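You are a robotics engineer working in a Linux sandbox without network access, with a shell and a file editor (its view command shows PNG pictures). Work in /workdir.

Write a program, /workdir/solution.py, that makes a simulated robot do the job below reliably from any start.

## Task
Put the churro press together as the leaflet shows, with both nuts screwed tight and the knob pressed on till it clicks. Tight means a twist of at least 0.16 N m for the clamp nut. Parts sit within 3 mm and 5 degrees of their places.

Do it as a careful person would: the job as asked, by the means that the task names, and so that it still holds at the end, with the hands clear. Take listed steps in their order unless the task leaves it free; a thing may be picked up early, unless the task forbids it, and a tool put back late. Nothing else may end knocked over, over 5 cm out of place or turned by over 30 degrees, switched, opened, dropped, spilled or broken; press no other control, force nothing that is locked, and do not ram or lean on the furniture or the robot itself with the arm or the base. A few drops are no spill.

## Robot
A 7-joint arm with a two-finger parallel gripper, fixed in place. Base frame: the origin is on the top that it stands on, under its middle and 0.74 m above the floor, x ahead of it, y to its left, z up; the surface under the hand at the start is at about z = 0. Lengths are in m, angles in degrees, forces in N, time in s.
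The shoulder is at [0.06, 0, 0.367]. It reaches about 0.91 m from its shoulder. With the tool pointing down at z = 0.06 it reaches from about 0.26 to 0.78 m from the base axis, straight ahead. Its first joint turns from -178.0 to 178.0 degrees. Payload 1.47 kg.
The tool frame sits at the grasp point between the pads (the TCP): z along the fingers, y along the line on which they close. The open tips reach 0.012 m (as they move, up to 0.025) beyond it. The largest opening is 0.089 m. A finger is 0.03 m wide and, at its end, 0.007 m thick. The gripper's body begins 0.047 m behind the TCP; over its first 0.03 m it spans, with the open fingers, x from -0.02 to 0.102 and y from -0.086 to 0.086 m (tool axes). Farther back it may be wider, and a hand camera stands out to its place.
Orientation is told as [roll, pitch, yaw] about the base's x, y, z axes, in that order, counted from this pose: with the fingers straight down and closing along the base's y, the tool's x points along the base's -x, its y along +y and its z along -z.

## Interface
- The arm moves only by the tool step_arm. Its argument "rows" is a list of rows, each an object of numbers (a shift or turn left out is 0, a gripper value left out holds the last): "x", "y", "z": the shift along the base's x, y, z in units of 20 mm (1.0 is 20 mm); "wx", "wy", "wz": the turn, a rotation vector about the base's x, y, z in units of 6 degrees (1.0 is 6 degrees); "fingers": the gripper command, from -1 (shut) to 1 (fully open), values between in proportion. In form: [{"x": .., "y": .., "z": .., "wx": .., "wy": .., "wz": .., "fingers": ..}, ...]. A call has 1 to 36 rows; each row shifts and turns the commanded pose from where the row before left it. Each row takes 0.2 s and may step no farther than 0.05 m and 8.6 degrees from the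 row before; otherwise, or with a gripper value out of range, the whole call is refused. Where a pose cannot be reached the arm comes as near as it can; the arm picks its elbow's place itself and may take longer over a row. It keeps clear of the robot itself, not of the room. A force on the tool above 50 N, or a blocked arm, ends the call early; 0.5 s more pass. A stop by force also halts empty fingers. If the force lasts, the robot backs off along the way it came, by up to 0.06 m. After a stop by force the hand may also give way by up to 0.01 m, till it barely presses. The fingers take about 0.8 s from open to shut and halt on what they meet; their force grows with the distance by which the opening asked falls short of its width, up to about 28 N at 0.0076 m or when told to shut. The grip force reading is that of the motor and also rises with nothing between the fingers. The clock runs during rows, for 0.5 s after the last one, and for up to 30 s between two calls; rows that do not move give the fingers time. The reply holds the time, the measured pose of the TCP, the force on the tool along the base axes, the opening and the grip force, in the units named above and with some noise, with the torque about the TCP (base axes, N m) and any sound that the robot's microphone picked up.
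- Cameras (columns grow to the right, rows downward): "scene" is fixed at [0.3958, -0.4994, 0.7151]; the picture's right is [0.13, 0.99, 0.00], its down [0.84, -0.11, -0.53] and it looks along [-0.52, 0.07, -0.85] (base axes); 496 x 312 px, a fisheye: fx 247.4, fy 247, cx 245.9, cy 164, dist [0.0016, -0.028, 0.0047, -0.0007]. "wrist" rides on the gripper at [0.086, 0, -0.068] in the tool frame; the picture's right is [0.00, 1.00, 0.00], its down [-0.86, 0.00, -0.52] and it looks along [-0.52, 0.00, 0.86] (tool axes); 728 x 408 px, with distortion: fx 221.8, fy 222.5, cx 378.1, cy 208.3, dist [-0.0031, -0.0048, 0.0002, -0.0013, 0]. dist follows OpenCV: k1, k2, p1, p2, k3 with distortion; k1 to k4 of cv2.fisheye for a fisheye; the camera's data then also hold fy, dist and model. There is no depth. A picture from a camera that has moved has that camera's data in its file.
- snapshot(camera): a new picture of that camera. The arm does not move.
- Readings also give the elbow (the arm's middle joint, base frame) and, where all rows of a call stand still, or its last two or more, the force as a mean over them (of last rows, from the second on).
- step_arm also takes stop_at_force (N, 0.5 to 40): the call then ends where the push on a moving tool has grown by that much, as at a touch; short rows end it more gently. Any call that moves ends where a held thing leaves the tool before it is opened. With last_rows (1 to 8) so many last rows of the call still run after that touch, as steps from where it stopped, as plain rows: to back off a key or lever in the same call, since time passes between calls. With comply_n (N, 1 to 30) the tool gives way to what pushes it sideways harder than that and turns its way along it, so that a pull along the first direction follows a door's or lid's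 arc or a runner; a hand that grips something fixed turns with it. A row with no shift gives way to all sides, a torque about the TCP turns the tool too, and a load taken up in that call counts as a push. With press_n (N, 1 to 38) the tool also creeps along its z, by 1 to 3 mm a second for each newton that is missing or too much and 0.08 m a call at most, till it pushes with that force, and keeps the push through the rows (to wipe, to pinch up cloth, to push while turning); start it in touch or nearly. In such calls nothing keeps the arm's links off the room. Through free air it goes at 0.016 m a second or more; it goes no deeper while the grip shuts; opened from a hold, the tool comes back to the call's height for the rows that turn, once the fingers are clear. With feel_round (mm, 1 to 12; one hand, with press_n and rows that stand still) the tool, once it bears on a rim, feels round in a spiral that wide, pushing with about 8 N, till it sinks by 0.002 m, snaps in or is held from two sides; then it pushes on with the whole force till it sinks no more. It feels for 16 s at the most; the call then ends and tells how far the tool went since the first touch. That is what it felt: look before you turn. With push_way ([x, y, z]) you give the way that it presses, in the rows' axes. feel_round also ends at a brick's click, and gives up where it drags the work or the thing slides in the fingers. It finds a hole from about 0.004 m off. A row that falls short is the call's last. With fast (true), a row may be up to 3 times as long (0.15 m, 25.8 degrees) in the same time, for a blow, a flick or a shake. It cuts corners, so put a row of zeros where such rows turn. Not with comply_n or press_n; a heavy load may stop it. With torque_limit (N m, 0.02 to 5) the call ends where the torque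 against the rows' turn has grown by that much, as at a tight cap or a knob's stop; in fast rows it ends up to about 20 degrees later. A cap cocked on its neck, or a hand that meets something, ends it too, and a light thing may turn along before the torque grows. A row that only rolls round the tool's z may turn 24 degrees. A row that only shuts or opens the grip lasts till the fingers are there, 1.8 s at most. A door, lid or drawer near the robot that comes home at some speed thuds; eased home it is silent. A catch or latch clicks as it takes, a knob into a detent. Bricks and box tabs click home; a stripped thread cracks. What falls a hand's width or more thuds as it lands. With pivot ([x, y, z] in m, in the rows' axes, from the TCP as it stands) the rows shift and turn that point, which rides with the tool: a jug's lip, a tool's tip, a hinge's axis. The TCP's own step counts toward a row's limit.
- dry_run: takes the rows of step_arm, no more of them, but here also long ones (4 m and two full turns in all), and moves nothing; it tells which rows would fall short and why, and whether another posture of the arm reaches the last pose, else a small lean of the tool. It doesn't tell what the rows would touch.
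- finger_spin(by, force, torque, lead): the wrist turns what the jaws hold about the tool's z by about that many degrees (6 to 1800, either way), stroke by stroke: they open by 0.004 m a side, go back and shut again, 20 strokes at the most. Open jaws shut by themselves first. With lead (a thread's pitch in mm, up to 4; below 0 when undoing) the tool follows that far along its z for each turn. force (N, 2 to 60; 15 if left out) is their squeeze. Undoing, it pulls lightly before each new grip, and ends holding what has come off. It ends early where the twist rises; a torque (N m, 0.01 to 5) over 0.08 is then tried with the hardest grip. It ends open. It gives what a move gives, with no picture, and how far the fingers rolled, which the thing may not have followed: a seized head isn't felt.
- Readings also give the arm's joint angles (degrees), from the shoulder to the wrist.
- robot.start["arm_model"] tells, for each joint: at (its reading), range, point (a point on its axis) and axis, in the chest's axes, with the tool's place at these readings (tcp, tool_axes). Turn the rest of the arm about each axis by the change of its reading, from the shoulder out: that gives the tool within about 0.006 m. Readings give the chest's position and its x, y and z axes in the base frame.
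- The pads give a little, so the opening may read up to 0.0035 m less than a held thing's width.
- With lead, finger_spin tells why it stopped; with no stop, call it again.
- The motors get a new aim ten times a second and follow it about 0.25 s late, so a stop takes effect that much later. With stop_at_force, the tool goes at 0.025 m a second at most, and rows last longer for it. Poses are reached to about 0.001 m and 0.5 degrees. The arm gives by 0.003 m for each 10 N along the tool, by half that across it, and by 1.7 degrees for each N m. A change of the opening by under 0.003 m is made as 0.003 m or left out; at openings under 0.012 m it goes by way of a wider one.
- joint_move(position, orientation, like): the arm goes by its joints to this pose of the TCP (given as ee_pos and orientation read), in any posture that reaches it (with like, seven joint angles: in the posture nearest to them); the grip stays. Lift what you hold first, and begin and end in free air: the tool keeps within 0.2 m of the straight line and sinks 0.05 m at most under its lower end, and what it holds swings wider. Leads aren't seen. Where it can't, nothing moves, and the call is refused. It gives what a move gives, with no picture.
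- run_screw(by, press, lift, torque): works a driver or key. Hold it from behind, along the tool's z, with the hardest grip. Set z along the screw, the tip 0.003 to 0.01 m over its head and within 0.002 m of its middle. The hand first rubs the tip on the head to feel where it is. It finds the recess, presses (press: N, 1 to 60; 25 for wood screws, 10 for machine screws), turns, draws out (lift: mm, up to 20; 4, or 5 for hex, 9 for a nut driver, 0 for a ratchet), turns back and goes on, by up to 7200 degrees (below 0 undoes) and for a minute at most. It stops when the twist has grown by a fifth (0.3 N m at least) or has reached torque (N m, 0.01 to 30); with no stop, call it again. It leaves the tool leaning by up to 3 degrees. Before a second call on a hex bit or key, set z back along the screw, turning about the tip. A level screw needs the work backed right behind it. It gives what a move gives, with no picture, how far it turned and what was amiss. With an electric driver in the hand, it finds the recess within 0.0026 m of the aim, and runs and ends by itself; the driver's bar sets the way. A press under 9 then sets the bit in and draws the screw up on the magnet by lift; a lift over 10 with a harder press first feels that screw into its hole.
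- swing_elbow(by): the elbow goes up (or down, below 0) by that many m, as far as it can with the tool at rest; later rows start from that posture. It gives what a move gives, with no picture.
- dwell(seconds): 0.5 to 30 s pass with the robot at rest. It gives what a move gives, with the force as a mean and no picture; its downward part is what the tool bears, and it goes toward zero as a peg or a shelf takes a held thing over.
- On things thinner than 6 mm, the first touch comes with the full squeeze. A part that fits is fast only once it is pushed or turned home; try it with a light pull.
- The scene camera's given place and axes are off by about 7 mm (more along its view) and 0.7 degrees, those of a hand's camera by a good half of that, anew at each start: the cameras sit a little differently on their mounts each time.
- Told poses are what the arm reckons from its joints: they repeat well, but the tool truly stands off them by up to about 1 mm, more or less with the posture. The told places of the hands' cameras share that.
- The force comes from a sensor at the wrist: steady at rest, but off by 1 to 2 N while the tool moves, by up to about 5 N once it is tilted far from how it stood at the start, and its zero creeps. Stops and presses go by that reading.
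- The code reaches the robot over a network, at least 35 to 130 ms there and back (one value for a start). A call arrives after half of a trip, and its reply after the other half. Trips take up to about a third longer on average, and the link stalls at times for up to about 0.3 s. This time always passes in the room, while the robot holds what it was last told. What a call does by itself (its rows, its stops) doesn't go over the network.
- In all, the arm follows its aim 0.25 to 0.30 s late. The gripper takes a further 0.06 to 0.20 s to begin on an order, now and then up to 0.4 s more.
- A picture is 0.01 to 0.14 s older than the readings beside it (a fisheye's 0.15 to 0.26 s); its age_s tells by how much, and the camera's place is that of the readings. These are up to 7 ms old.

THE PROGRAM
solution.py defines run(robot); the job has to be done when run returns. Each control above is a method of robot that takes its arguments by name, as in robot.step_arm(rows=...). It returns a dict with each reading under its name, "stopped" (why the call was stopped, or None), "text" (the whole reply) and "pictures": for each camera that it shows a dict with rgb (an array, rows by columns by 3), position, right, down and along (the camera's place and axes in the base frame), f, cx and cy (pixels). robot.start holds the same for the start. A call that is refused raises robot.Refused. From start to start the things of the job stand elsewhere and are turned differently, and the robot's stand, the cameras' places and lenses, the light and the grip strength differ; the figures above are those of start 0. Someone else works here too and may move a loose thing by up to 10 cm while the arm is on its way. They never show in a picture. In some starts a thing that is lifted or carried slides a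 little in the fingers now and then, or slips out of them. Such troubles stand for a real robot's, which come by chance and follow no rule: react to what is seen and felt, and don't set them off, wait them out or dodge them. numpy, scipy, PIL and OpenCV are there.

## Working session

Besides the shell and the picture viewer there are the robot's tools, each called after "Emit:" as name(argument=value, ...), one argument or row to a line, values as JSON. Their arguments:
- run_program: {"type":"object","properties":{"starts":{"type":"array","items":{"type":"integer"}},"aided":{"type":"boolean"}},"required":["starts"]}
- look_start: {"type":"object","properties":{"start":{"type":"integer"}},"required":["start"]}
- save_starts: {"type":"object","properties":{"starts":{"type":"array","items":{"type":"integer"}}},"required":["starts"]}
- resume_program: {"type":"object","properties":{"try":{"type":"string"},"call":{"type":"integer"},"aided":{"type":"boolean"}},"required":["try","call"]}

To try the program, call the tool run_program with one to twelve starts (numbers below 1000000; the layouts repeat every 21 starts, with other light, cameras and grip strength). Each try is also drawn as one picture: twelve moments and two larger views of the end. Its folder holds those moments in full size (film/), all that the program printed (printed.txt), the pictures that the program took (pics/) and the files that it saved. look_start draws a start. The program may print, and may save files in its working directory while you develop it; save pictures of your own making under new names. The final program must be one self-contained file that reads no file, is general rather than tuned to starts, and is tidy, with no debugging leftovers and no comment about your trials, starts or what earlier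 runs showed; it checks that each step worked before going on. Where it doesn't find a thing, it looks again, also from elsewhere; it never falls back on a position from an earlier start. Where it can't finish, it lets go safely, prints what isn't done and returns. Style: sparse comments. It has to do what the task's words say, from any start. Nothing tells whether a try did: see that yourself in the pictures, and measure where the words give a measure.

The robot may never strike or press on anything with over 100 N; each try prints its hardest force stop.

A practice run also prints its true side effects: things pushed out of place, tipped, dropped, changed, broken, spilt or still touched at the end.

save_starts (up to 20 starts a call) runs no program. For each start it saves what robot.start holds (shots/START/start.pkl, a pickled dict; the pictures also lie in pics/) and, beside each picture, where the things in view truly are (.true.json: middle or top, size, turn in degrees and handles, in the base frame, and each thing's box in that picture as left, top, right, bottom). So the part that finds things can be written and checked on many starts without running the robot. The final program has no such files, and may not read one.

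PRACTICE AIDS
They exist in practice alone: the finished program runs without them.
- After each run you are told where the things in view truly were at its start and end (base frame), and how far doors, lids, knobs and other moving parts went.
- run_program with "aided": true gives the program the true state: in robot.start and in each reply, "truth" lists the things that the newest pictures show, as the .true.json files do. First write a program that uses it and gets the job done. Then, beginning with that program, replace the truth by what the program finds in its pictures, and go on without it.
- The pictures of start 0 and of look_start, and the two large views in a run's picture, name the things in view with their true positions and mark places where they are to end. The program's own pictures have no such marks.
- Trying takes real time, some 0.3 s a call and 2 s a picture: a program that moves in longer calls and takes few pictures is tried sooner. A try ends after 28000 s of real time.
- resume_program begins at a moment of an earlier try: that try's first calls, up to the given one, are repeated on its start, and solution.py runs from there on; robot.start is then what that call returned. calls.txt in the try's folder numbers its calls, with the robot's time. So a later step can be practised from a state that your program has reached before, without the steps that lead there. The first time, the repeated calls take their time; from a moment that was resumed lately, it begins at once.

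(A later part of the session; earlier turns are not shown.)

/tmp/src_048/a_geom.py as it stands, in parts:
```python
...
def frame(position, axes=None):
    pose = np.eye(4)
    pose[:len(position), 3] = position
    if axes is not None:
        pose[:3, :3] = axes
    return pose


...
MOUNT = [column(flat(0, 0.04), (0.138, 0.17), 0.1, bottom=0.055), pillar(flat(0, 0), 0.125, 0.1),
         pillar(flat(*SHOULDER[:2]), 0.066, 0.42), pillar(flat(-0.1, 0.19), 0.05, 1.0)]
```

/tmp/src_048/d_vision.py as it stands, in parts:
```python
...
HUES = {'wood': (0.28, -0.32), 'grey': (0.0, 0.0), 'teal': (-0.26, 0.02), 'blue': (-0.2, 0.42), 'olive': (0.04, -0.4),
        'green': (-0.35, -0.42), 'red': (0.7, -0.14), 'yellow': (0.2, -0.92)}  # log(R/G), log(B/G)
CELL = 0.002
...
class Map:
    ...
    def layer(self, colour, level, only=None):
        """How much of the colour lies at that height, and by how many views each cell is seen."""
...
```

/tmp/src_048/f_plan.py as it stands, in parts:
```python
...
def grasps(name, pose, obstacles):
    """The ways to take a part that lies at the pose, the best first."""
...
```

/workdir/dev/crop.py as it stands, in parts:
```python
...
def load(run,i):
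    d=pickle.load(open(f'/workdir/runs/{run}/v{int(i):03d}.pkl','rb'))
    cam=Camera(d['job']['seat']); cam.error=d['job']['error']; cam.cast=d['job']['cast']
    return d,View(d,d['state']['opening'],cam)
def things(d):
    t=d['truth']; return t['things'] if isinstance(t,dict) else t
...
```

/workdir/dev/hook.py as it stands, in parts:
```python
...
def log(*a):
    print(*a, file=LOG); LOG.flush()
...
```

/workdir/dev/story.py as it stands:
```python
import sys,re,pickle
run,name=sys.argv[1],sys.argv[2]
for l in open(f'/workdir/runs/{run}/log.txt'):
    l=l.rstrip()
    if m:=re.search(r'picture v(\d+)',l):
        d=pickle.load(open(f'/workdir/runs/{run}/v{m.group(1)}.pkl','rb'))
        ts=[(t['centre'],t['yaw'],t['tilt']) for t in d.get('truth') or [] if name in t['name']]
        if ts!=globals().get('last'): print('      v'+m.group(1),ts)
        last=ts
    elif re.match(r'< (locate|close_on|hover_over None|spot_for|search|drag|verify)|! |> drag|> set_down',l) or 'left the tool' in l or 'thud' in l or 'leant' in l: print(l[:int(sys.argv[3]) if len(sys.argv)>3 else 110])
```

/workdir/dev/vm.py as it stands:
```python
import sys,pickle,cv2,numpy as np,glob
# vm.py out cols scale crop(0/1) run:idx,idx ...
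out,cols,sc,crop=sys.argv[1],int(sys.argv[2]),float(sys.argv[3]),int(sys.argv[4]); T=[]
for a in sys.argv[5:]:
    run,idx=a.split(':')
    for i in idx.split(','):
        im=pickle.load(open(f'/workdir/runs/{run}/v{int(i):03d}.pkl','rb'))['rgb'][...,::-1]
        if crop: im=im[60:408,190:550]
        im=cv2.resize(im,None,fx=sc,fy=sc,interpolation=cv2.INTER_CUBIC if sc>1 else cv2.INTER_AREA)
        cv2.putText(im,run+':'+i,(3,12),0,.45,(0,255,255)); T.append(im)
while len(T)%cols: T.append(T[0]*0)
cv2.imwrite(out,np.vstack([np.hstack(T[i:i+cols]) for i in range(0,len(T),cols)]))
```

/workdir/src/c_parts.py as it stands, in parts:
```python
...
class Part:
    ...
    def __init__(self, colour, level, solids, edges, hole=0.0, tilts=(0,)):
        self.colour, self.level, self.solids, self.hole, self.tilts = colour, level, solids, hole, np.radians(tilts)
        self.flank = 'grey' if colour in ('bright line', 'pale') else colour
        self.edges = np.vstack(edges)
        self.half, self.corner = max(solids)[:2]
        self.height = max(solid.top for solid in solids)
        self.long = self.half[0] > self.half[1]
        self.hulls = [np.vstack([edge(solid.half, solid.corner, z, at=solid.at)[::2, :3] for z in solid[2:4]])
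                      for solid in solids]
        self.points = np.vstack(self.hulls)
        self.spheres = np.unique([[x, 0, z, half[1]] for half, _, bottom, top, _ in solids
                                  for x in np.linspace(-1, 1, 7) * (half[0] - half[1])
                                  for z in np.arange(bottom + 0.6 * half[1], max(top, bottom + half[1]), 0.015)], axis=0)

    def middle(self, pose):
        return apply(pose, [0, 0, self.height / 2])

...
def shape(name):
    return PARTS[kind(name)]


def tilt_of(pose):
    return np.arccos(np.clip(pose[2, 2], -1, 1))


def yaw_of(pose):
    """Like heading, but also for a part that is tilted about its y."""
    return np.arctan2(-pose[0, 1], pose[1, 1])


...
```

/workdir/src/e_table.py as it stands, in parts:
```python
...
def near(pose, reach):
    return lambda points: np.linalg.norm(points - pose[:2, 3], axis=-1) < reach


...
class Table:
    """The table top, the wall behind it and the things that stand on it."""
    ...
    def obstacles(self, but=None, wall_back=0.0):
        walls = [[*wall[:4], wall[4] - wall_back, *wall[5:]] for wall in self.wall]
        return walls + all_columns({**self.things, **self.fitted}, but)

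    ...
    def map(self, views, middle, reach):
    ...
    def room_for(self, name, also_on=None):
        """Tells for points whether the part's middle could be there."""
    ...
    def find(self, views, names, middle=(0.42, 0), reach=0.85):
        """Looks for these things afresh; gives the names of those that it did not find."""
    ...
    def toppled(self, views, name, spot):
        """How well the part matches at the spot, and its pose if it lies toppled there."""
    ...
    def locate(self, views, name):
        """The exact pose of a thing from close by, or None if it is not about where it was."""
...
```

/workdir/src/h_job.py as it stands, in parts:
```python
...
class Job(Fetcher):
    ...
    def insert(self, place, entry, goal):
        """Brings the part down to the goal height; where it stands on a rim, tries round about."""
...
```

```bash
cd /workdir && awk '/picture v190/{on=1} on' runs/050_start259/log.txt | cut -c1-330 | head -60; python3 dev/story.py 050_start260 nut 130 | awk '/came off/{on=1} on' | cut -c1-170 | head -20; ls runs/050_start260/v*.pkl | tail -1
```

```text
   #851 picture v190
   #852 step_ 5 t 1558.3 [0.4187, -0.0332, 0.079] [-0.2, 30.2, -165.1] F [0.5, -0.3, 0.0] M [0.04, 0.07, 0.03] op 0.0296 27.6 J [11, 33, -34, 162, -44, -49, 12] 
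< close_on True <2.7 0.0 22.5 h-0.1 t120.1>
> set_down
> spot_for_held 0
   #853 dry every row is in reach
   #854 dry every row is in reach
< spot_for_held (<512.5 -52.4 29.2 h65.0 t146.0> ((<419.4 -33.3 78.0 h-165.0 t150.0> <419.4 -33.3 108.0 h-165.0 t150.0> <419.4
   #855 step_ 14 t 1562.0 [0.4455, -0.0386, 0.1988] [-23.5, 16.9, 154.3] F [-0.1, -0.3, -0.2] M [0.03, -0.01, 0.0] op 0.0296 27.7 J [-1, 9, -30, 140, -117, -34, 117] 
   #856 step_ 14 t 1564.8 [0.4882, -0.0466, 0.1989] [-22.3, -22.3, 101.6] F [0.3, 0.0, 0.1] M [-0.02, 0.05, 0.01] op 0.0296 27.5 J [30, 59, -76, 122, -91, -87, 175] ['out of reach, approached as far as the arm can: row 11 (row 11: joint 7 at its end (1 is at the shoulder); short by 0.004 m and 6.0 degrees)']
   #857 step_ 6 t 1565.8 [0.4887, -0.0468, 0.199] [-22.3, -22.2, 101.5] F [0.4, 0.0, 0.1] M [-0.01, 0.06, 0.03] op 0.0296 26.9 J [31, 62, -78, 122, -89, -90, 175] ['out of reach, approached as far as the arm can: row 2 (row 2: joint 7 at its end (1 is at the shoulder); short by 0.005 m and 7.0 degrees)']
! set_down Failed the arm did not get where it should
! take Failed the arm did not get where it should
> mend first nut
   #858 dwell 1 t 1567.3 [0.4886, -0.0469, 0.1991] [-22.3, -22.2, 101.5] F [0.2, 0.0, 0.2] M [-0.02, 0.04, 0.01] op 0.0296 27.7 J [31, 62, -78, 122, -89, -90, 175] 
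> put_away
> set_down
> spot_for_held 0.3
   #859 dry would fall short: row 1, 2, 3, 4, 5, 6, 7, 8, 9, 10, 11, 12, 13, 15 (row 1: joint 7 at its end (1 is at the shoulder); short by 0.023 m and 0.0 degrees; another
   #860 dry would fall short: row 1, 2, 3, 4, 5, 6, 7, 8, 9, 10, 11, 12, 13, 14, 16 (row 1: joint 7 at its end (1 is at the shoulder); short by 0.023 m and 0.0 degrees; ano
   #861 dry would fall short: row 1, 2, 3, 4, 5, 6, 7, 8, 9, 10, 11, 12, 13, 14 (row 1: joint 7 at its end (1 is at the shoulder); short by 0.023 m and 0.0 degrees; another
   #862 dry would fall short: row 1, 2, 3, 4, 5, 6, 7, 8, 9, 10, 11, 12, 13, 14, 15, 16, 17 (row 1: joint 7 at its end (1 is at the shoulder); short by 0.023 m and 0.0 degr
   #863 dry would fall short: row 1, 2, 3, 4, 5, 6, 7, 8, 9, 10, 11, 12, 14, 16 (row 1: joint 7 at its end (1 is at the shoulder); short by 0.023 m and 0.0 degrees; another
   #864 dry would fall short: row 1, 2, 3, 4, 5, 6, 7, 8, 9, 10, 11, 12, 13, 15 (row 1: joint 7 at its end (1 is at the shoulder); short by 0.023 m and 0.0 degrees; another
   #865 dry would fall short: row 1, 2, 3, 4, 5, 6, 7, 8, 9, 10, 11, 12, 14, 15, 16 (row 1: joint 7 at its end (1 is at the shoulder); short by 0.023 m and 0.0 degrees; ano
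   #866 dry would fall short: row 1, 2, 3, 4, 5, 6, 7, 8, 9, 10, 11, 12, 13, 14, 15, 16 (row 1: joint 7 at its end (1 is at the shoulder); short by 0.023 m and 0.0 degrees;
   #867 dry would fall short: row 1, 2, 3, 4, 5, 6, 7, 8, 9, 10, 11, 12, 13, 14, 15, 16, 17, 18 (row 1: joint 7 at its end (1 is at the shoulder); short by 0.023 m and 0.0 
   #868 dry would fall short: row 1, 2, 3, 4 (row 1: joint 7 at its end (1 is at the shoulder); short by 0.023 m and 0.0 degrees; another posture of the arm reaches the las
   #869 dry would fall short: row 1, 2, 3, 4, 5, 6, 7, 8, 9, 10, 11, 12, 13, 14, 15, 17 (row 1: joint 7 at its end (1 is at the shoulder); short by 0.023 m and 0.0 degrees;
   #870 dry would fall short: row 1, 2, 3, 4, 5, 6, 7, 8, 9, 10, 12, 13, 14, 15, 17 (row 1: joint 7 at its end (1 is at the shoulder); short by 0.023 m and 0.0 degrees; ano
   #871 dry would fall short: row 1, 2, 3, 4 (row 1: joint 7 at its end (1 is at the shoulder); short by 0.023 m and 0.0 degrees; another posture of the arm reaches the las
   #872 dry would fall short: row 1, 2, 3, 4, 5, 6, 7, 8, 9, 10, 11, 12, 13, 14, 15, 17 (row 1: joint 7 at its end (1 is at the shoulder); short by 0.023 m and 0.0 degrees;
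   #873 dry would fall short: row 1, 2, 3, 4, 5, 6, 7, 8, 9, 10, 11, 12, 13, 14, 16 (row 1: joint 7 at its end (1 is at the shoulder); short by 0.023 m and 0.0 degrees; ano
   #874 dry would fall short: row 1, 2, 3, 4, 5, 6, 7, 8, 9, 10, 11, 12, 13, 14, 15, 16 (row 1: joint 7 at its end (1 is at the shoulder); short by 0.023 m and 0.0 degrees;
   #875 dry would fall short: row 1, 2, 3, 4 (row 1: joint 7 at its end (1 is at the shoulder); short by 0.023 m and 0.0 degrees; another posture of the arm reaches the las
   #876 dry would fall short: row 1, 2, 3, 4, 5, 6, 7, 8, 9, 10, 11, 12, 13, 14, 15 (row 1: joint 7 at its end (1 is at the shoulder); short by 0.023 m and 0.0 degrees; ano
   #877 dry would fall short: row 1, 2, 3, 4 (row 1: joint 7 at its end (1 is at the shoulder); short by 0.023 m and 0.0 degrees; another posture of the arm reaches the las
   #878 dry would fall short: row 1, 2, 3, 4, 5, 6, 7, 8, 9, 10, 11, 12, 13, 14, 15, 16 (row 1: joint 7 at its end (1 is at the shoulder); short by 0.023 m and 0.0 degrees;
   #879 dry would fall short: row 1, 2, 3, 4, 5, 6, 7, 8, 9, 10, 11, 12, 13, 14, 16 (row 1: joint 7 at its end (1 is at the shoulder); short by 0.023 m and 0.0 degrees; ano
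   #880 dry would fall short: row 1, 2, 3, 4 (row 1: joint 7 at its end (1 is at the shoulder); short by 0.023 m and 0.0 degrees; another posture of the arm reaches the las
   #881 dry would fall short: row 1, 2, 3, 4 (row 1: joint 7 at its end (1 is at the shoulder); short by 0.023 m and 0.0 degrees; another posture of the arm reaches the las
   #882 dry would fall short: row 1, 2, 3, 4, 5, 6, 7, 8, 9, 10, 11, 12, 13, 14, 15, 16 (row 1: joint 7 at its end (1 is at the shoulder); short by 0.023 m and 0.0 degrees;
   #883 dry would fall short: row 1, 2, 3, 4 (row 1: joint 7 at its end (1 is at the shoulder); short by 0.023 m and 0.0 degrees; another posture of the arm reaches the las
   #884 dry would fall short: row 1, 2, 3, 4, 5, 6, 7, 8, 9, 10, 11, 12, 13, 14 (row 1: joint 7 at its end (1 is at the shoulder); short by 0.023 m and 0.0 degrees; another
   #885 dry would fall short: row 1, 2, 3, 4 (row 1: joint 7 at its end (1 is at the shoulder); short by 0.023 m and 0.0 degrees; another posture of the arm reaches the las
   #886 dry would fall short: row 1, 2, 3, 4 (row 1: joint 7 at its end (1 is at the shoulder); short by 0.023 m and 0.0 degrees; another posture of the arm reaches the las
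   #887 dry would fall short: row 1, 2, 3, 4, 5, 6, 7, 8, 9, 10, 11, 12, 13, 14 (row 1: joint 7 at its end (1 is at the shoulder); short by 0.023 m and 0.0 degrees; another
   #888 dry would fall short: row 1, 2, 3, 4, 5, 6, 7, 8, 9, 10, 11, 12, 13, 14 (row 1: joint 7 at its end (1 is at the shoulder); short by 0.023 m and 0.0 degrees; another
   #889 dry would fall short: row 1, 2, 3, 4 (row 1: joint 7 at its end (1 is at the shoulder); short by 0.023 m and 0.0 degrees; another posture of the arm reaches the las
   #890 dry would fall short: row 1, 2, 3, 4 (row 1: joint 7 at its end (1 is at the shoulder); short by 0.023 m and 0.0 degrees; another posture of the arm reaches the las
   #891 dry would fall short: row 1, 2, 3, 4 (row 1: joint 7 at its end (1 is at the shoulder); short by 0.023 m and 0.0 degrees; another posture of the arm reaches the las
   #892 dry would fall short: row 1, 2, 3, 4, 5, 6, 7, 8, 9, 10, 11 (row 1: joint 7 at its end (1 is at the shoulder); short by 0.023 m and 0.0 degrees; another posture of 
   #893 dry would fall short: row 1, 2, 3, 4 (row 1: joint 7 at its end (1 is at the shoulder); short by 0.023 m and 0.0 degrees; another posture of the arm reaches the las
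   #894 dry would fall short: row 1, 2, 3, 4 (row 1: joint 7 at its end (1 is at the shoulder); short by 0.023 m and 0.0 degrees; another posture of the arm reaches the las
   #895 dry would fall short: row 1, 2, 3, 4, 5, 6, 7, 8, 9, 10, 11, 12 (row 1: joint 7 at its end (1 is at the shoulder); short by 0.023 m and 0.0 degrees; another posture
   #896 dry would fall short: row 1, 2, 3, 4, 5, 6, 8, 9, 11 (row 1: joint 7 at its end (1 is at the shoulder); short by 0.023 m and 0.0 degrees; another posture of the arm
   #897 dry would fall short: row 1, 2, 3, 4 (row 1: joint 7 at its end (1 is at the shoulder); short by 0.023 m and 0.0 degrees; another posture of the arm reaches the las
   #898 dry would fall short: row 1, 2, 3, 4 (row 1: joint 7 at its end (1 is at the shoulder); short by 0.023 m and 0.0 degrees; another posture of the arm reaches the las
! spot_for_held Failed there is no room to put the first nut down
! set_down Failed there is no room to put the first nut down
! screw_down Failed the first nut came off its post
      v091 [([0.184, -0.011, 0.008], -91.0, 0), ([0.043, -0.288, 0.015], 172.0, 90)]
< search True
> drag first nut
! drag Failed there is no room to take the first nut
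! hover_over Failed there is no room to take the first nut
! take Failed there is no room to take the first nut
> drag first nut
! drag Failed there is no room to take the first nut
! hover_over Failed there is no room to take the first nut
! take Failed there is no room to take the first nut
> drag first nut
! drag Failed there is no room to take the first nut
! hover_over Failed there is no room to take the first nut
! take Failed there is no room to take the first nut
> drag first nut
! drag Failed there is no room to take the first nut
! hover_over Failed there is no room to take the first nut
! take Failed there is no room to take the first nut
> drag first nut
runs/050_start260/v121.pkl
```

```bash
cd /workdir && cat > /tmp/d260.py <<'E'
import sys; sys.path.insert(0,'/workdir/dev')
from crop import *
np.set_printoptions(precision=3,suppress=True,linewidth=200)
d,v=load('050_start260',121)
t=Table(); t.__dict__.update(d['job']['table'])
for k,p in t.things.items(): print(k,p[:3,3],np.degrees(yaw_of(p)).round(),np.degrees(tilt_of(p)).round())
print(t.top, t.wall, MOUNT)
n='first nut'; p=t.things[n]
print(len(grasps(n,p,t.obstacles(but=n))), len(grasps(n,p,[])))
print([ (x['name'],x['centre'],x['tilt']) for x in things(d) if 'nut' in x['name']])
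E
python3 /tmp/d260.py; sed -n '/came off/,$p' runs/050_start260/log.txt | grep -E 'dry|WAY' | head -8 | cut -c1-250; cat src/a_geom.py
```

```text
leaflet [ 0.497 -0.158  0.   ] -90.0 0.0
stand [ 0.278 -0.352  0.   ] 95.0 0.0
knob [ 0.328 -0.522  0.   ] -0.0 0.0
collar [ 0.24  -0.616  0.   ] -0.0 0.0
rest [ 0.406 -0.16   0.   ] -0.0 0.0
second nut [ 0.183 -0.011  0.   ] -0.0 0.0
first nut [ 0.276 -0.282  0.011] -0.0 0.0
[np.float64(0.29499998688697815), np.float64(-0.34299999475479126), np.float64(1.5707963267948966), np.float64(0.6069999933242798), np.float64(0.4050000011920929), 0.0, 0, -1.0] [[np.float64(1.1949999880790712), np.float64(-0.3429999947547915), np.float64(-1.5707963267948968), 2.0, 0.5, 0.0, 2, -1.0]] [[np.float64(0.0), np.float64(0.04), np.float64(0.0), 0.138, 0.17, 0.0, 0.1, 0.055], [np.float64(0.0), np.float64(0.0), np.float64(0.0), 0.0, 0.0, 0.125, 0.1, -1.0], [np.float64(0.06), np.float64(0.0), np.float64(0.0), 0.0, 0.0, 0.066, 0.42, -1.0], [np.float64(-0.1), np.float64(0.19), np.float64(0.0), 0.0, 0.0, 0.05, 1.0, -1.0]]
0 21
[('clamp nut', [0.184, -0.011, 0.008], 0), ('clamp nut', [0.043, -0.288, 0.015], 90)]
"""Puts the churro press together, guided by the wrist camera and the force sensor."""
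from collections import namedtuple
from contextlib import suppress
from functools import cached_property, lru_cache
from itertools import islice, product

import cv2
import numpy as np
from scipy.ndimage import gaussian_filter1d
from scipy.spatial.transform import Rotation

UP = np.array([0.0, 0.0, 1.0])
DOWN = np.diag([1.0, -1.0, -1.0])  # fingers down, camera towards +x
SHOULDER = np.array([0.06, 0.0, 0.367])
FULL_OPEN = 0.089


class Failed(Exception):
    """A step did not work."""


# ---------------------------------------------------------------- geometry

def rotation(vector):
    return cv2.Rodrigues(np.asarray(vector, float))[0]


def rotvec(matrix):
    return Rotation.from_matrix(matrix).as_rotvec()


def about_z(angle):
    return rotation(UP * angle)


def wrap(angle):
    return (angle + np.pi) % (2 * np.pi) - np.pi


def unit(vector):
    return vector / max(np.linalg.norm(vector), 1e-9)


def capped(vector, length):
    return unit(vector) * min(np.linalg.norm(vector), length)


def frame(position, axes=None):
    pose = np.eye(4)
    pose[:len(position), 3] = position
    if axes is not None:
        pose[:3, :3] = axes
    return pose


def flat(x, y, yaw=0.0, z=0.0):
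    return frame([x, y, z], about_z(yaw))


def shifted(pose, by):
    return frame(by) @ pose


def raised(pose, by):
    return shifted(pose, UP * by)


def inverse(pose):
    return np.linalg.inv(pose)


def apply(pose, points):
    return np.asarray(points) @ pose[:3, :3].T + pose[:3, 3]


def heading(pose):
    return np.arctan2(pose[1, 0], pose[0, 0])


def gap(a, b):
    return np.linalg.norm(a[:2, 3] - b[:2, 3])


def swing(start, end):
    """The shortest rotation vector from one direction to another."""
    axis = np.cross(start, end)
    return unit(axis) * np.arctan2(np.linalg.norm(axis), start @ end)


def to_polar(pose):
    """Azimuth, radius, height, radial and sideways lean, and wrist roll of a tool pose."""
    x, y = pose[:2, 3] - SHOULDER[:2]
    azimuth = np.arctan2(y, x)
    local = about_z(-azimuth) @ pose[:3, :3]
    lean = swing(-UP, local[:, 2])
    roll = heading(rotation(-lean) @ local)
    return np.array([azimuth, np.hypot(x, y), pose[2, 3], -lean[1], lean[0], roll])


def from_polar(azimuth, radius, height, outward=0.0, sideways=0.0, roll=0.0):
    turn = about_z(azimuth)
    axes = turn @ rotation([sideways, -outward, 0]) @ about_z(roll) @ DOWN
    return frame(turn @ [radius, 0, height] + [*SHOULDER[:2], 0], axes)


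# ---------------------------------------------------------------- the robot's body

UPPER_ARM, FOREARM, FOREARM_BEND = 0.2977, 0.3512, np.radians(12.75)
WRIST_BACK, WRIST_ASIDE, STRETCH = 0.2467, 0.076, 0.644
Posture = namedtuple('Posture', 'joints spheres')


def posture(pose):
    """Joint angles and link spheres for a tool pose with the elbow up; None out of reach."""
    along = pose[:3, 2]
    bend = pose[:3, 3] - WRIST_BACK * along
    outward = unit((bend - SHOULDER) * [1, 1, 0])
    aside = unit(outward - outward @ along * along)
    for _ in range(6):
        wrist = bend - WRIST_ASIDE * aside
        span = wrist - SHOULDER
        outward = unit(span * [1, 1, 0])
        length = np.clip(np.linalg.norm(span), 0.14, STRETCH)
        pitch = np.arctan2(span @ outward, span[2])
        upper = pitch - np.arccos((UPPER_ARM ** 2 + length ** 2 - FOREARM ** 2) / (2 * UPPER_ARM * length))
        lower = pitch + np.arccos((FOREARM ** 2 + length ** 2 - UPPER_ARM ** 2) / (2 * FOREARM * length))
        lower += FOREARM_BEND
        forearm = np.sin(lower) * outward + np.cos(lower) * UP
        aside = unit(0.1 * aside + np.sign(forearm @ aside) * (forearm - forearm @ along * along))
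    hinge, level = np.cross(aside, along), np.cross(UP, outward)
    if not 0.09 < np.linalg.norm(span) < STRETCH or hinge @ level < 0.3:
        return None
    joints = np.degrees([np.arctan2(outward[1], outward[0]), upper - 0.177, 0, lower - upper + 0.177,
                         np.arctan2(np.cross(level, hinge) @ forearm, level @ hinge),
                         np.arctan2(forearm @ aside, forearm @ along),
                         np.arctan2(-aside @ pose[:3, 1], aside @ pose[:3, 0])])
    elbow = SHOULDER + UPPER_ARM * (np.sin(upper) * outward + np.cos(upper) * UP)
    spheres = [[*elbow, 0.065], [*bend, 0.042], [*(bend + wrist) / 2, 0.042]]
    spheres += [[*wrist + hinge * side, 0.04] for side in (-0.04, 0.04)]
    spheres += [[*wrist - forearm * back, min(0.04 + back / 4, 0.052)] for back in np.arange(0, 0.33, 0.025)]
    return Posture(joints, np.array(spheres))


def tip_reach(opening):
    """How far the fingertips stand beyond the TCP."""
    return np.interp(opening, [0, 0.018, 0.036, 0.053, 0.071, 0.089],
                     [0.0246, 0.0251, 0.0245, 0.0225, 0.0183, 0.0123])


@lru_cache(maxsize=None)
def finger_spheres(opening):
    tip = tip_reach(opening)
    profile = [(0.0035, 0.0035, 0.0035), (0.0035, 0.01, 0.0035), (0.006, 0.018, 0.006), (0.007, 0.028, 0.007),
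               (0.011, 0.042, 0.011), (0.02, 0.058, 0.013), (0.029, 0.075, 0.014)]
    return np.array([[x * (0.016 - size), side * (opening / 2 + out), tip - back, size]
                     for out, back, size in profile for side in (-1, 1) for x in (-1, -0.33, 0.33, 1)])


HAND_SPHERES = np.array(
    [[0, y, -0.067, 0.021] for y in np.linspace(-0.04, 0.04, 5)]
    + [[0, y, z, 0.038] for y in (-0.018, 0, 0.018) for z in (-0.1, -0.125)]
    + [[0, 0, z, 0.05] for z in (-0.15, -0.175)] + [[0, 0, z, 0.042] for z in (-0.2, -0.225)]
    + [[x, 0, z, 0.008] for x in np.arange(0.03, 0.09, 0.01) for z in (-0.062, -0.085)]
    + [[0.1, 0, -0.066, 0.02], [0.1, 0, -0.082, 0.018], [-0.04, 0, -0.098, 0.021], [-0.04, 0, -0.112, 0.021]])


def placed(pose, spheres):
    return np.c_[apply(pose, spheres[:, :3]), spheres[:, 3]]


def column(pose, half, top, corner=0.0, at=(0, 0), bottom=-1.0):
    """An obstacle: an upright box with rounded corners."""
    x, y, _ = apply(pose, [*at, 0])
    return [x, y, heading(pose), half[0] - corner, half[1] - corner, corner, top, bottom]


def pillar(pose, radius, top, at=(0, 0)):
    return column(pose, (radius, radius), top, radius, at)


def clearance(spheres, columns):
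    if not len(columns):
        return 1.0
    x, y, yaw, half_x, half_y, corner, top, bottom = np.array(columns).T
    dx, dy = spheres[:, :1] - x, spheres[:, 1:2] - y
    u = abs(dx * np.cos(yaw) + dy * np.sin(yaw)) - half_x
    v = abs(dy * np.cos(yaw) - dx * np.sin(yaw)) - half_y
    side = np.hypot(u.clip(0), v.clip(0)) + np.maximum(u, v).clip(None, 0) - corner
    over = np.maximum(spheres[:, 2:3] - top, bottom - spheres[:, 2:3])
    distance = np.hypot(side.clip(0), over.clip(0)) + np.maximum(side, over).clip(None, 0)
    return (distance - spheres[:, 3:]).min()


MOUNT = [column(flat(0, 0.04), (0.138, 0.17), 0.1, bottom=0.055), pillar(flat(0, 0), 0.125, 0.1),
         pillar(flat(*SHOULDER[:2]), 0.066, 0.42), pillar(flat(-0.1, 0.19), 0.05, 1.0)]
```

```bash
cd /workdir && sed -n '/came off/,$p' runs/050_start260/log.txt | grep -E '^[<>] (survey|search)' | head; cat > /tmp/d260.py <<'E'
import sys; sys.path.insert(0,'/workdir/dev')
from crop import *
np.set_printoptions(precision=3,suppress=True,linewidth=200)
L=[load('050_start260',i) for i in range(int(sys.argv[1]),int(sys.argv[1])+7)]
views=[v for d,v in L]; d=L[-1][0]
t=Table(); t.__dict__.update(d['job']['table'])
name='first nut'
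area=t.map(views,(0.42,0),0.85)
print(area.find(name,t.room_for(name)))
patches = area.layer(shape(name).flank, 0.015)[0] * t.room_for(name, 'stand')(area.grid)
patches = cv2.GaussianBlur(patches, (0, 0), 0.6 * shape(name).half[0] / CELL)
cv2.imwrite('/tmp/p.png',np.hstack([patches*255, area.layer('dark',0.015)[0]*255])[::-1])
for i in range(10):
    spot = area.grid[np.unravel_index(patches.argmax(), patches.shape)]; m=patches.max()
    patches[near(frame(spot), 0.06)(area.grid)] = 0
    s,p=t.toppled(views,name,spot); print(spot,'%.2f'%m,'%.2f'%s,None if p is None else (p[:3,3],np.degrees(tilt_of(p))))
print(t.toppled(views,name,np.array([0.043,-0.288])))
E
python3 /tmp/d260.py 91; python3 dev/vm.py /tmp/v.png 2 1 0 050_start260:91,92
```

```text
> search first nut
> survey 14
< survey (v95 v96 v97 v98 v99 v100 v101)
< search True
(0.4352121353149414, array([[ 1.   ,  0.   ,  0.   ,  0.034],
       [ 0.   ,  1.   ,  0.   , -0.284],
       [ 0.   ,  0.   ,  1.   ,  0.   ],
       [ 0.   ,  0.   ,  0.   ,  1.   ]]))
[ 0.04  -0.286] 0.41 0.56 (array([ 0.04 , -0.295,  0.015]), np.float64(90.0))
[ 0.27  -0.284] 0.30 0.21 None
[ 0.682 -0.41 ] 0.26 0.15 None
[ 0.3   -0.414] 0.21 0.13 None
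[ 0.682 -0.47 ] 0.21 0.15 None
[0.09  0.246] 0.19 0.41 None
[ 0.682 -0.538] 0.16 0.12 None
[0.496 0.246] 0.14 0.24 None
[ 0.348 -0.454] 0.12 0.16 None
[ 0.684 -0.598] 0.12 0.10 None
(0.5601129362956049, array([[ 0.   , -0.985,  0.174,  0.04 ],
       [ 0.   ,  0.174,  0.985, -0.295],
       [-1.   ,  0.   ,  0.   ,  0.015],
       [ 0.   ,  0.   ,  0.   ,  1.   ]]))[ WARN:0@1.298] global loadsave.cpp:1063 imwrite_ Unsupported depth image for selected encoder is fallbacked to CV_8U.
```

View /tmp/v.png

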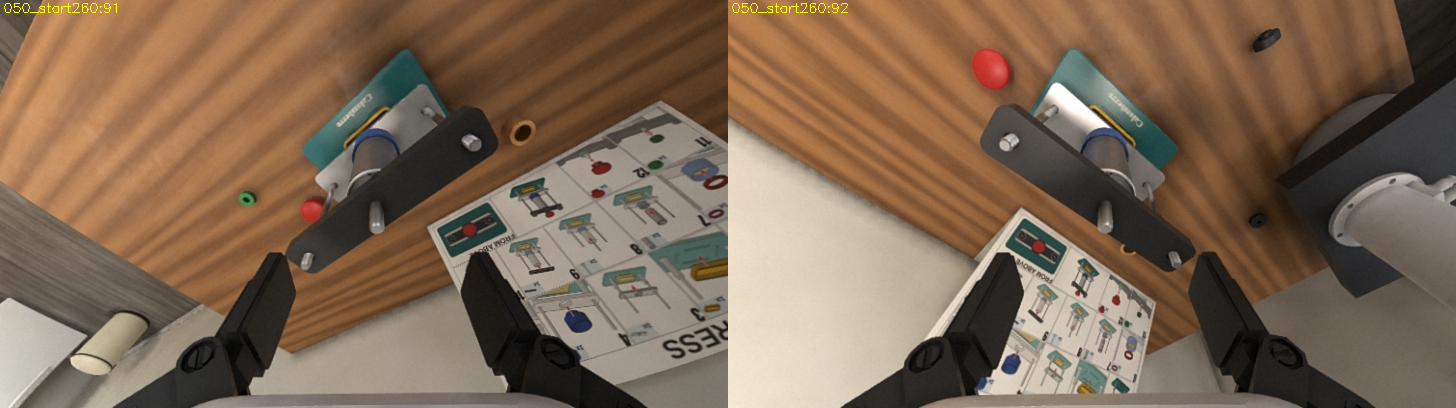

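```bash
cd /workdir && python3 /tmp/d260.py 95 2>/dev/null; python3 dev/vm.py /tmp/v.png 3 0.7 0 050_start260:95,96,97,98,99,100
```

```text
(0.31602174043655396, array([[ 1.   ,  0.   ,  0.   ,  0.034],
       [ 0.   ,  1.   ,  0.   , -0.294],
       [ 0.   ,  0.   ,  1.   ,  0.   ],
       [ 0.   ,  0.   ,  0.   ,  1.   ]]))
[ 0.274 -0.288] 0.44 0.52 None
[0.682 0.1  ] 0.33 0.49 None
[ 0.038 -0.29 ] 0.33 0.31 None
[ 0.302 -0.414] 0.24 0.25 None
[ 0.686 -0.494] 0.19 0.22 None
[ 0.244 -0.546] 0.16 0.22 None
[ 0.346 -0.456] 0.15 0.19 None
[ 0.212 -0.298] 0.15 0.14 None
[ 0.686 -0.554] 0.14 0.15 None
[0.684 0.212] 0.13 0.15 None
(0.3129594502800495, None)
```

View /tmp/v.png

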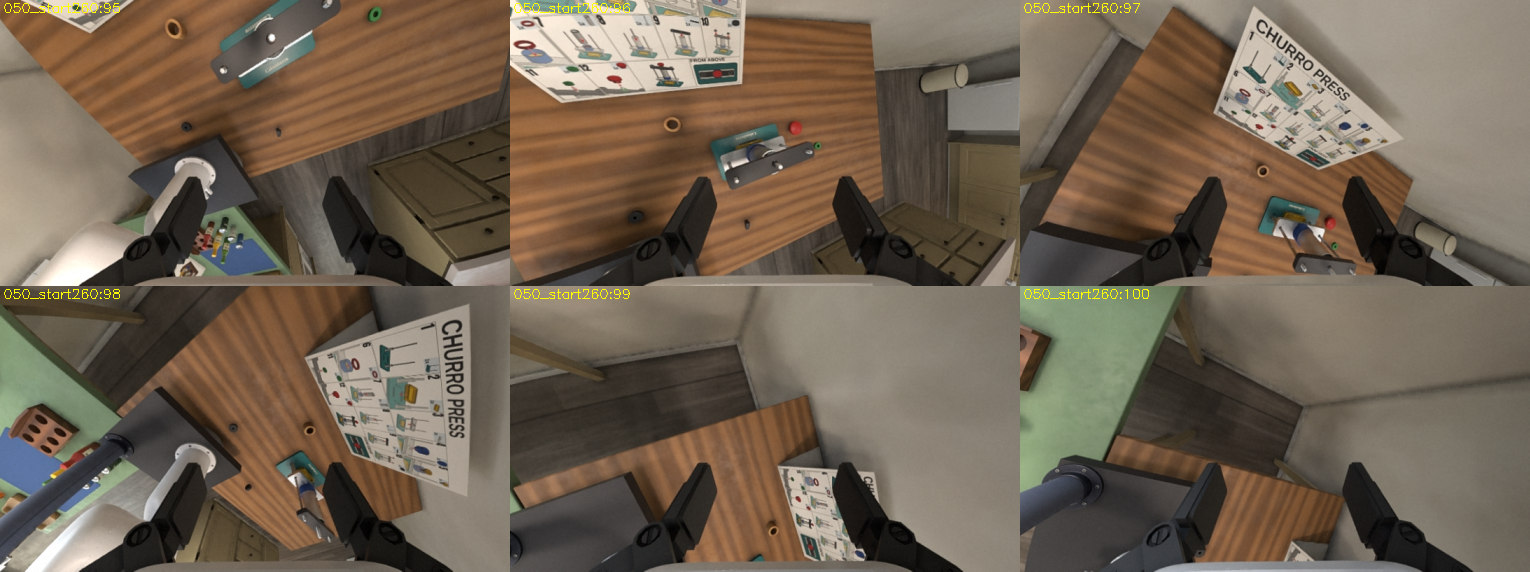

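```bash
cd /workdir && cat dev/landings.py; python3 dev/landings.py '04[0248]_*' | cut -c1-170; grep -h 'left the tool' runs/048*/log.txt | cut -c1-420 | head -3
```

```text
import sys,re,glob,pickle,numpy as np
N={'pan':'drip pan','plate':'bridge plate','holder':'nozzle holder','nozzle':'star nozzle','ring':'seal ring','barrel':'dough barrel','plunger':'dough plunger','bar':'guide bar','first nut':'clamp nut','second nut':'clamp nut','collar':'stop collar','knob':'palm knob'}
rows=[]
for run in sorted(glob.glob('/workdir/runs/'+sys.argv[1])):
    try: L=open(run+'/log.txt').read().split('\n')
    except: continue
    part=None
    for i,l in enumerate(L):
        if l.startswith('> fit_part'): part=l[11:].strip()
        if 'left the tool' in l and part in N:
            pos=np.array(eval(re.search(r'\[[^]]*\]',l).group(0)))
            vs=[int(m.group(1)) for x in L[i:] if (m:=re.search(r'picture v(\d+)',x))][:8]
            best=None
            for v in vs:
                try: d=pickle.load(open(f'{run}/v{v:03d}.pkl','rb'))
                except Exception: continue
                for t in d.get('truth') or []:
                    if t['name']==N[part] and not (part.endswith('nut') and t['centre'][2]>0.2):
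                        dist=np.linalg.norm(np.array(t['centre'][:2])-pos[:2])
                        if best is None or dist<best[0]: best=(dist,t)
            ok='together' in open(run+'/printed.txt').read()
            rows.append((part,run[-12:],round(pos[2],2),best and round(best[0],2),best and best[1]['tilt'],best and best[1]['centre'][2],'' if ok else 'FAIL'))
for r in sorted(rows,key=lambda r:r[0]): print(*r)
bar 042_start217 0.07 0.0 0 0.007 
barrel 044_start236 0.21 0.0 0 0.055 
barrel 044_start239 0.18 0.05 0 0.055 
barrel 044_start240 0.24 0.13 90 0.026 FAIL
barrel 044_start242 0.19 0.24 90 0.025 FAIL
collar 040_start209 0.07 0.0 0 0.006 
collar 044_start237 0.13 0.04 8 0.008 FAIL
first nut 044_start240 0.07 0.05 180 0.008 FAIL
first nut 044_start240 0.26 0.44 0 0.008 FAIL
holder 048_start255 0.26 0.01 47 0.027 FAIL
holder 048_start255 0.04 0.01 48 0.027 FAIL
holder 048_start255 0.07 0.01 47 0.027 FAIL
knob 040_start121 0.11 0.13 58 0.02 
knob 042_start222 0.08 0.05 180 0.017 
knob 048_start254 0.1 0.03 0 0.017 
nozzle 044_start237 0.12 0.07 59 0.016 FAIL
nozzle 044_start237 0.12 0.06 59 0.016 FAIL
pan 044_start243 0.2 0.03 0 0.024 
plate 040_start204 0.07 0.06 0 0.006 
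plate 040_start208 0.16 0.06 0 0.006 
plate 042_start220 0.16 0.02 5 0.014 
plate 044_start236 0.1 0.04 0 0.006 
plate 048_start251 0.06 0.03 0 0.006 
plunger 040_start206 0.19 0.0 0 0.076 FAIL
plunger 040_start206 0.22 0.19 97 0.014 FAIL
plunger 040_start208 0.19 0.0 0 0.076 
plunger 044_start239 0.23 0.18 97 0.014 
ring 042_start215 0.13 0.04 159 0.012 
ring 042_start222 0.03 0.01 23 0.013 
ring 042_start222 0.07 0.0 0 0.004 
   #94 step_ 6 t 173.3 [0.2193, 0.0442, 0.0567] [-12.6, -29.3, -99.2] F [-0.4, -0.9, 0.1] M [0.11, -0.06, -0.02] op 0.0 22.0 J [31, 12, -3, 164, -24, 35, -26] ['stop 5: the held thing left the tool; the commanded pose is now the measured one']
   #497 step_ 14 t 1122.0 [0.687, -0.2292, 0.1012] [0.7, 30.4, -159.5] F [-0.1, -0.1, -1.0] M [0.01, -0.07, 0.01] op 0.0359 0.0 J [-49, 51, 30, 99, 5, 14, -58] ['stop 13: the held thing left the tool; the commanded pose is now the measured one']
   #110 step_ 14 t 204.6 [0.5872, 0.1642, 0.2602] [0.1, 0.0, -162.3] F [-0.4, 0.1, -0.6] M [-0.01, -0.05, 0.0] op 0.0464 0.1 J [16, 19, 1, 104, -1, 57, 0] ['heard: thud', 'stop 10: the held thing left the tool; the commanded pose is now the measured one']
```

```bash
cd /workdir && cat > /tmp/d259.py <<'E'
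import sys; sys.path.insert(0,'/workdir/dev')
from crop import *
import re,copy
txt=open('/workdir/runs/050_start259/log.txt').read()
pairs=re.findall(r'> locate \(v(\d+) v(\d+)\) first nut',txt[txt.index('came off'):])[:6]
views=[]
for a,b in pairs:
    (d0,v0),(d1,v1)=load('050_start259',a),load('050_start259',b)
    views+=[v0,v1]
    t=Table(); t.__dict__.update(copy.deepcopy(d1['job']['table']))
    p=t.locate(views,'first nut'); print(a,b,shape('nut').middle(p).round(4),np.degrees(yaw_of(p)),np.degrees(tilt_of(p)))
E
python3 /tmp/d259.py; python3 dev/crop.py /tmp/h.png nut 6 40 050_start259:88,89,90,91,92,93
```

```text
87 88 [ 0.4205 -0.0339  0.0154] 35.0 90.0
89 90 [ 0.4185 -0.0319  0.0154] -10.000000000000002 90.0
91 92 [ 0.4185 -0.0339  0.0154] 29.999999999999996 90.0
93 94 [ 0.4185 -0.0319  0.0154] -10.000000000000002 90.0
95 96 [ 0.4185 -0.0339  0.0154] 35.0 90.0
97 98 [ 0.4185 -0.0319  0.0154] -5.000000000000009 90.0
```

View /tmp/h.png

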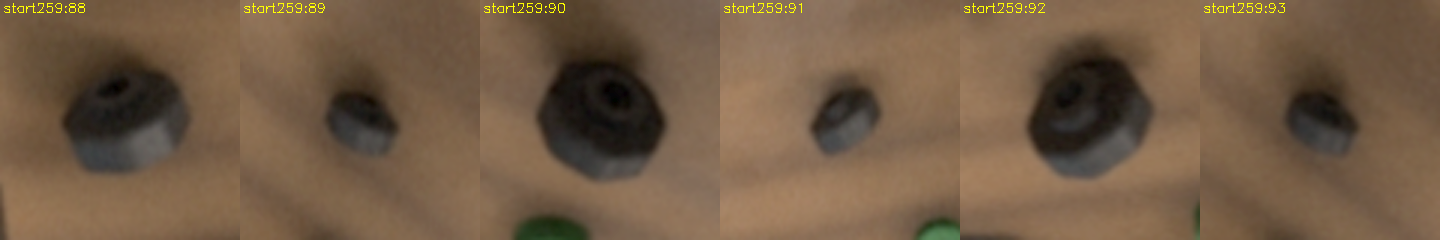

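```bash
cd /workdir && sed -i "s/self.flank = 'grey' if colour in ('bright line', 'pale') else colour/self.flank = colour if colour in HUES else 'grey'/" src/c_parts.py && grep -n "^HUES" -A2 src/d_vision.py && python3 - <<'E'
s=open('/workdir/src/c_parts.py').read()
s=s.replace("self.flank = colour if colour in HUES else 'grey'","self.flank = 'grey' if colour in ('bright line', 'pale', 'dark') else colour")
open('/workdir/src/c_parts.py','w').write(s)
E
python3 /tmp/d259.py; python3 /tmp/d260.py 95 2>/dev/null; python3 dev/loc.py '0[45][0-8]_*' nut > /tmp/loc_nut.txt; wc -l /tmp/loc_nut.txt; grep -vE 'False -> tilt 0 true [012] ' /tmp/loc_nut.txt | cut -c1-120 | head -40;
```

```text
4:HUES = {'wood': (0.28, -0.32), 'grey': (0.0, 0.0), 'teal': (-0.26, 0.02), 'blue': (-0.2, 0.42), 'olive': (0.04, -0.4),
5-        'green': (-0.35, -0.42), 'red': (0.7, -0.14), 'yellow': (0.2, -0.92)}  # log(R/G), log(B/G)
6-CELL = 0.002
87 88 [ 0.4205 -0.0339  0.0154] 35.0 90.0
89 90 [ 0.4185 -0.0319  0.0154] -10.000000000000002 90.0
91 92 [ 0.4185 -0.0339  0.0154] 29.999999999999996 90.0
93 94 [ 0.4185 -0.0319  0.0154] -10.000000000000002 90.0
95 96 [ 0.4185 -0.0339  0.0154] 35.0 90.0
97 98 [ 0.4185 -0.0319  0.0154] -5.000000000000009 90.0
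(0.31602174043655396, array([[ 1.   ,  0.   ,  0.   ,  0.034],
       [ 0.   ,  1.   ,  0.   , -0.294],
       [ 0.   ,  0.   ,  1.   ,  0.   ],
       [ 0.   ,  0.   ,  0.   ,  1.   ]]))
[ 0.238 -0.342] 0.85 0.37 None
[ 0.274 -0.286] 0.45 0.53 (array([ 0.267, -0.279,  0.026]), np.float64(90.0))
[ 0.042 -0.288] 0.44 0.49 None
[0.682 0.1  ] 0.33 0.42 None
[ 0.308 -0.458] 0.29 0.20 None
[ 0.338 -0.344] 0.25 0.21 None
[0.684 0.16 ] 0.23 0.38 None
[0.684 0.22 ] 0.21 0.39 None
[ 0.254 -0.4  ] 0.21 0.50 None
[ 0.248 -0.536] 0.20 0.29 None
(0.4830339698199603, None)
190 /tmp/loc_nut.txt
044_start240 106 share 0.75 study 0.86 False -> tilt 0 true 180 err [ 0.2  0.2 -0.5] yaw -0 7.0
044_start240 109 share 0.57 study 0.82 False -> tilt 180 true 180 err [ 0.8 -0.5 -0.5] yaw -6 -14.0
045_start240 8 share 0.73 study 0.88 False -> tilt 0 true 180 err [ 0.2  0.2 -0.5] yaw -0 7.0
045_start240 16 share 0.50 study 0.62 90 -> tilt 90 true 90 err [-1.7 -1.4  0.4] yaw 60 -55.0
045_start240 26 share 0.37 study 0.83 90 -> tilt 90 true 90 err [-0.5 -0.5  0.4] yaw -135 -41.0
045_start240 28 share 0.48 study 0.80 90 -> tilt 90 true 90 err [-0.5 -0.5  0.4] yaw -135 -41.0
048_start249 73 None share 0.00 study 0.43 [0.276, 0.427, 0.008] 0
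050_start259 88 share 0.49 study 0.72 90 -> tilt 90 true 90 err [-1.5 -2.9  0.4] yaw 35 103.0
050_start259 90 share 0.46 study 0.76 90 -> tilt 90 true 90 err [-1.5 -0.9  0.4] yaw -15 103.0
050_start259 92 share 0.49 study 0.70 90 -> tilt 90 true 90 err [-3.5 -2.9  0.4] yaw 35 103.0
050_start259 94 share 0.50 study 0.75 90 -> tilt 90 true 90 err [-3.5 -0.9  0.4] yaw -10 103.0
050_start259 96 share 0.43 study 0.70 90 -> tilt 90 true 90 err [-1.5 -4.9  0.4] yaw 45 103.0
050_start259 98 share 0.34 study 0.78 90 -> tilt 90 true 90 err [-3.5 -0.9  0.4] yaw -10 103.0
050_start259 100 share 0.51 study 0.70 90 -> tilt 90 true 90 err [-1.5 -4.9  0.4] yaw 45 103.0
050_start259 102 share 0.49 study 0.79 90 -> tilt 90 true 90 err [-3.5 -0.9  0.4] yaw -10 103.0
050_start259 104 share 0.52 study 0.71 90 -> tilt 90 true 90 err [-3.5 -2.9  0.4] yaw 40 103.0
050_start259 106 share 0.37 study 0.78 90 -> tilt 90 true 90 err [-3.5 -0.9  0.4] yaw -10 103.0
050_start259 108 share 0.43 study 0.70 90 -> tilt 90 true 90 err [-1.5 -4.9  0.4] yaw 45 103.0
050_start259 110 share 0.41 study 0.78 90 -> tilt 90 true 90 err [-3.5 -0.9  0.4] yaw -10 103.0
050_start259 115 share 0.41 study 0.74 90 -> tilt 90 true 90 err [-3.5 -2.9  0.4] yaw 40 103.0
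050_start259 117 share 0.40 study 0.77 90 -> tilt 90 true 90 err [-1.5 -0.9  0.4] yaw -15 103.0
050_start259 119 share 0.44 study 0.74 90 -> tilt 90 true 90 err [-3.5 -2.9  0.4] yaw 35 103.0
050_start259 121 share 0.41 study 0.76 90 -> tilt 90 true 90 err [-1.5  1.1  0.4] yaw -20 103.0
050_start259 123 share 0.41 study 0.72 90 -> tilt 90 true 90 err [-3.5 -2.9  0.4] yaw 35 103.0
050_start259 125 share 0.44 study 0.76 90 -> tilt 90 true 90 err [-3.5 -0.9  0.4] yaw -15 103.0
050_start259 127 share 0.58 study 0.73 90 -> tilt 90 true 90 err [-3.5 -2.9  0.4] yaw 35 103.0
050_start259 129 share 0.45 study 0.75 90 -> tilt 90 true 90 err [-3.5 -0.9  0.4] yaw -15 103.0
050_start259 131 share 0.43 study 0.71 90 -> tilt 90 true 90 err [-3.5 -2.9  0.4] yaw 35 103.0
050_start259 133 share 0.38 study 0.77 90 -> tilt 90 true 90 err [-1.5 -0.9  0.4] yaw -15 103.0
050_start259 135 share 0.44 study 0.73 90 -> tilt 90 true 90 err [-3.5 -2.9  0.4] yaw 35 103.0
050_start259 137 share 0.45 study 0.76 90 -> tilt 90 true 90 err [-3.5 -0.9  0.4] yaw -15 103.0
050_start259 142 share 0.41 study 0.74 90 -> tilt 90 true 90 err [-3.5 -2.9  0.4] yaw 40 103.0
050_start259 144 share 0.45 study 0.78 90 -> tilt 90 true 90 err [-3.5 -0.9  0.4] yaw -10 103.0
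050_start259 146 share 0.39 study 0.72 90 -> tilt 90 true 90 err [-1.5 -4.9  0.4] yaw 45 103.0
050_start259 148 share 0.40 study 0.79 90 -> tilt 90 true 90 err [-3.5 -0.9  0.4] yaw -10 103.0
050_start259 150 share 0.47 study 0.72 90 -> tilt 90 true 90 err [-3.5 -2.9  0.4] yaw 40 103.0
050_start259 152 share 0.45 study 0.76 90 -> tilt 90 true 90 err [-3.5 -0.9  0.4] yaw -10 103.0
050_start259 154 share 0.41 study 0.73 90 -> tilt 90 true 90 err [-1.5 -4.9  0.4] yaw 45 103.0
050_start259 156 share 0.38 study 0.78 90 -> tilt 90 true 90 err [-3.5 -0.9  0.4] yaw -10 103.0
050_start259 158 share 0.45 study 0.71 90 -> tilt 90 true 90 err [-3.5 -2.9  0.4] yaw 40 103.0
```

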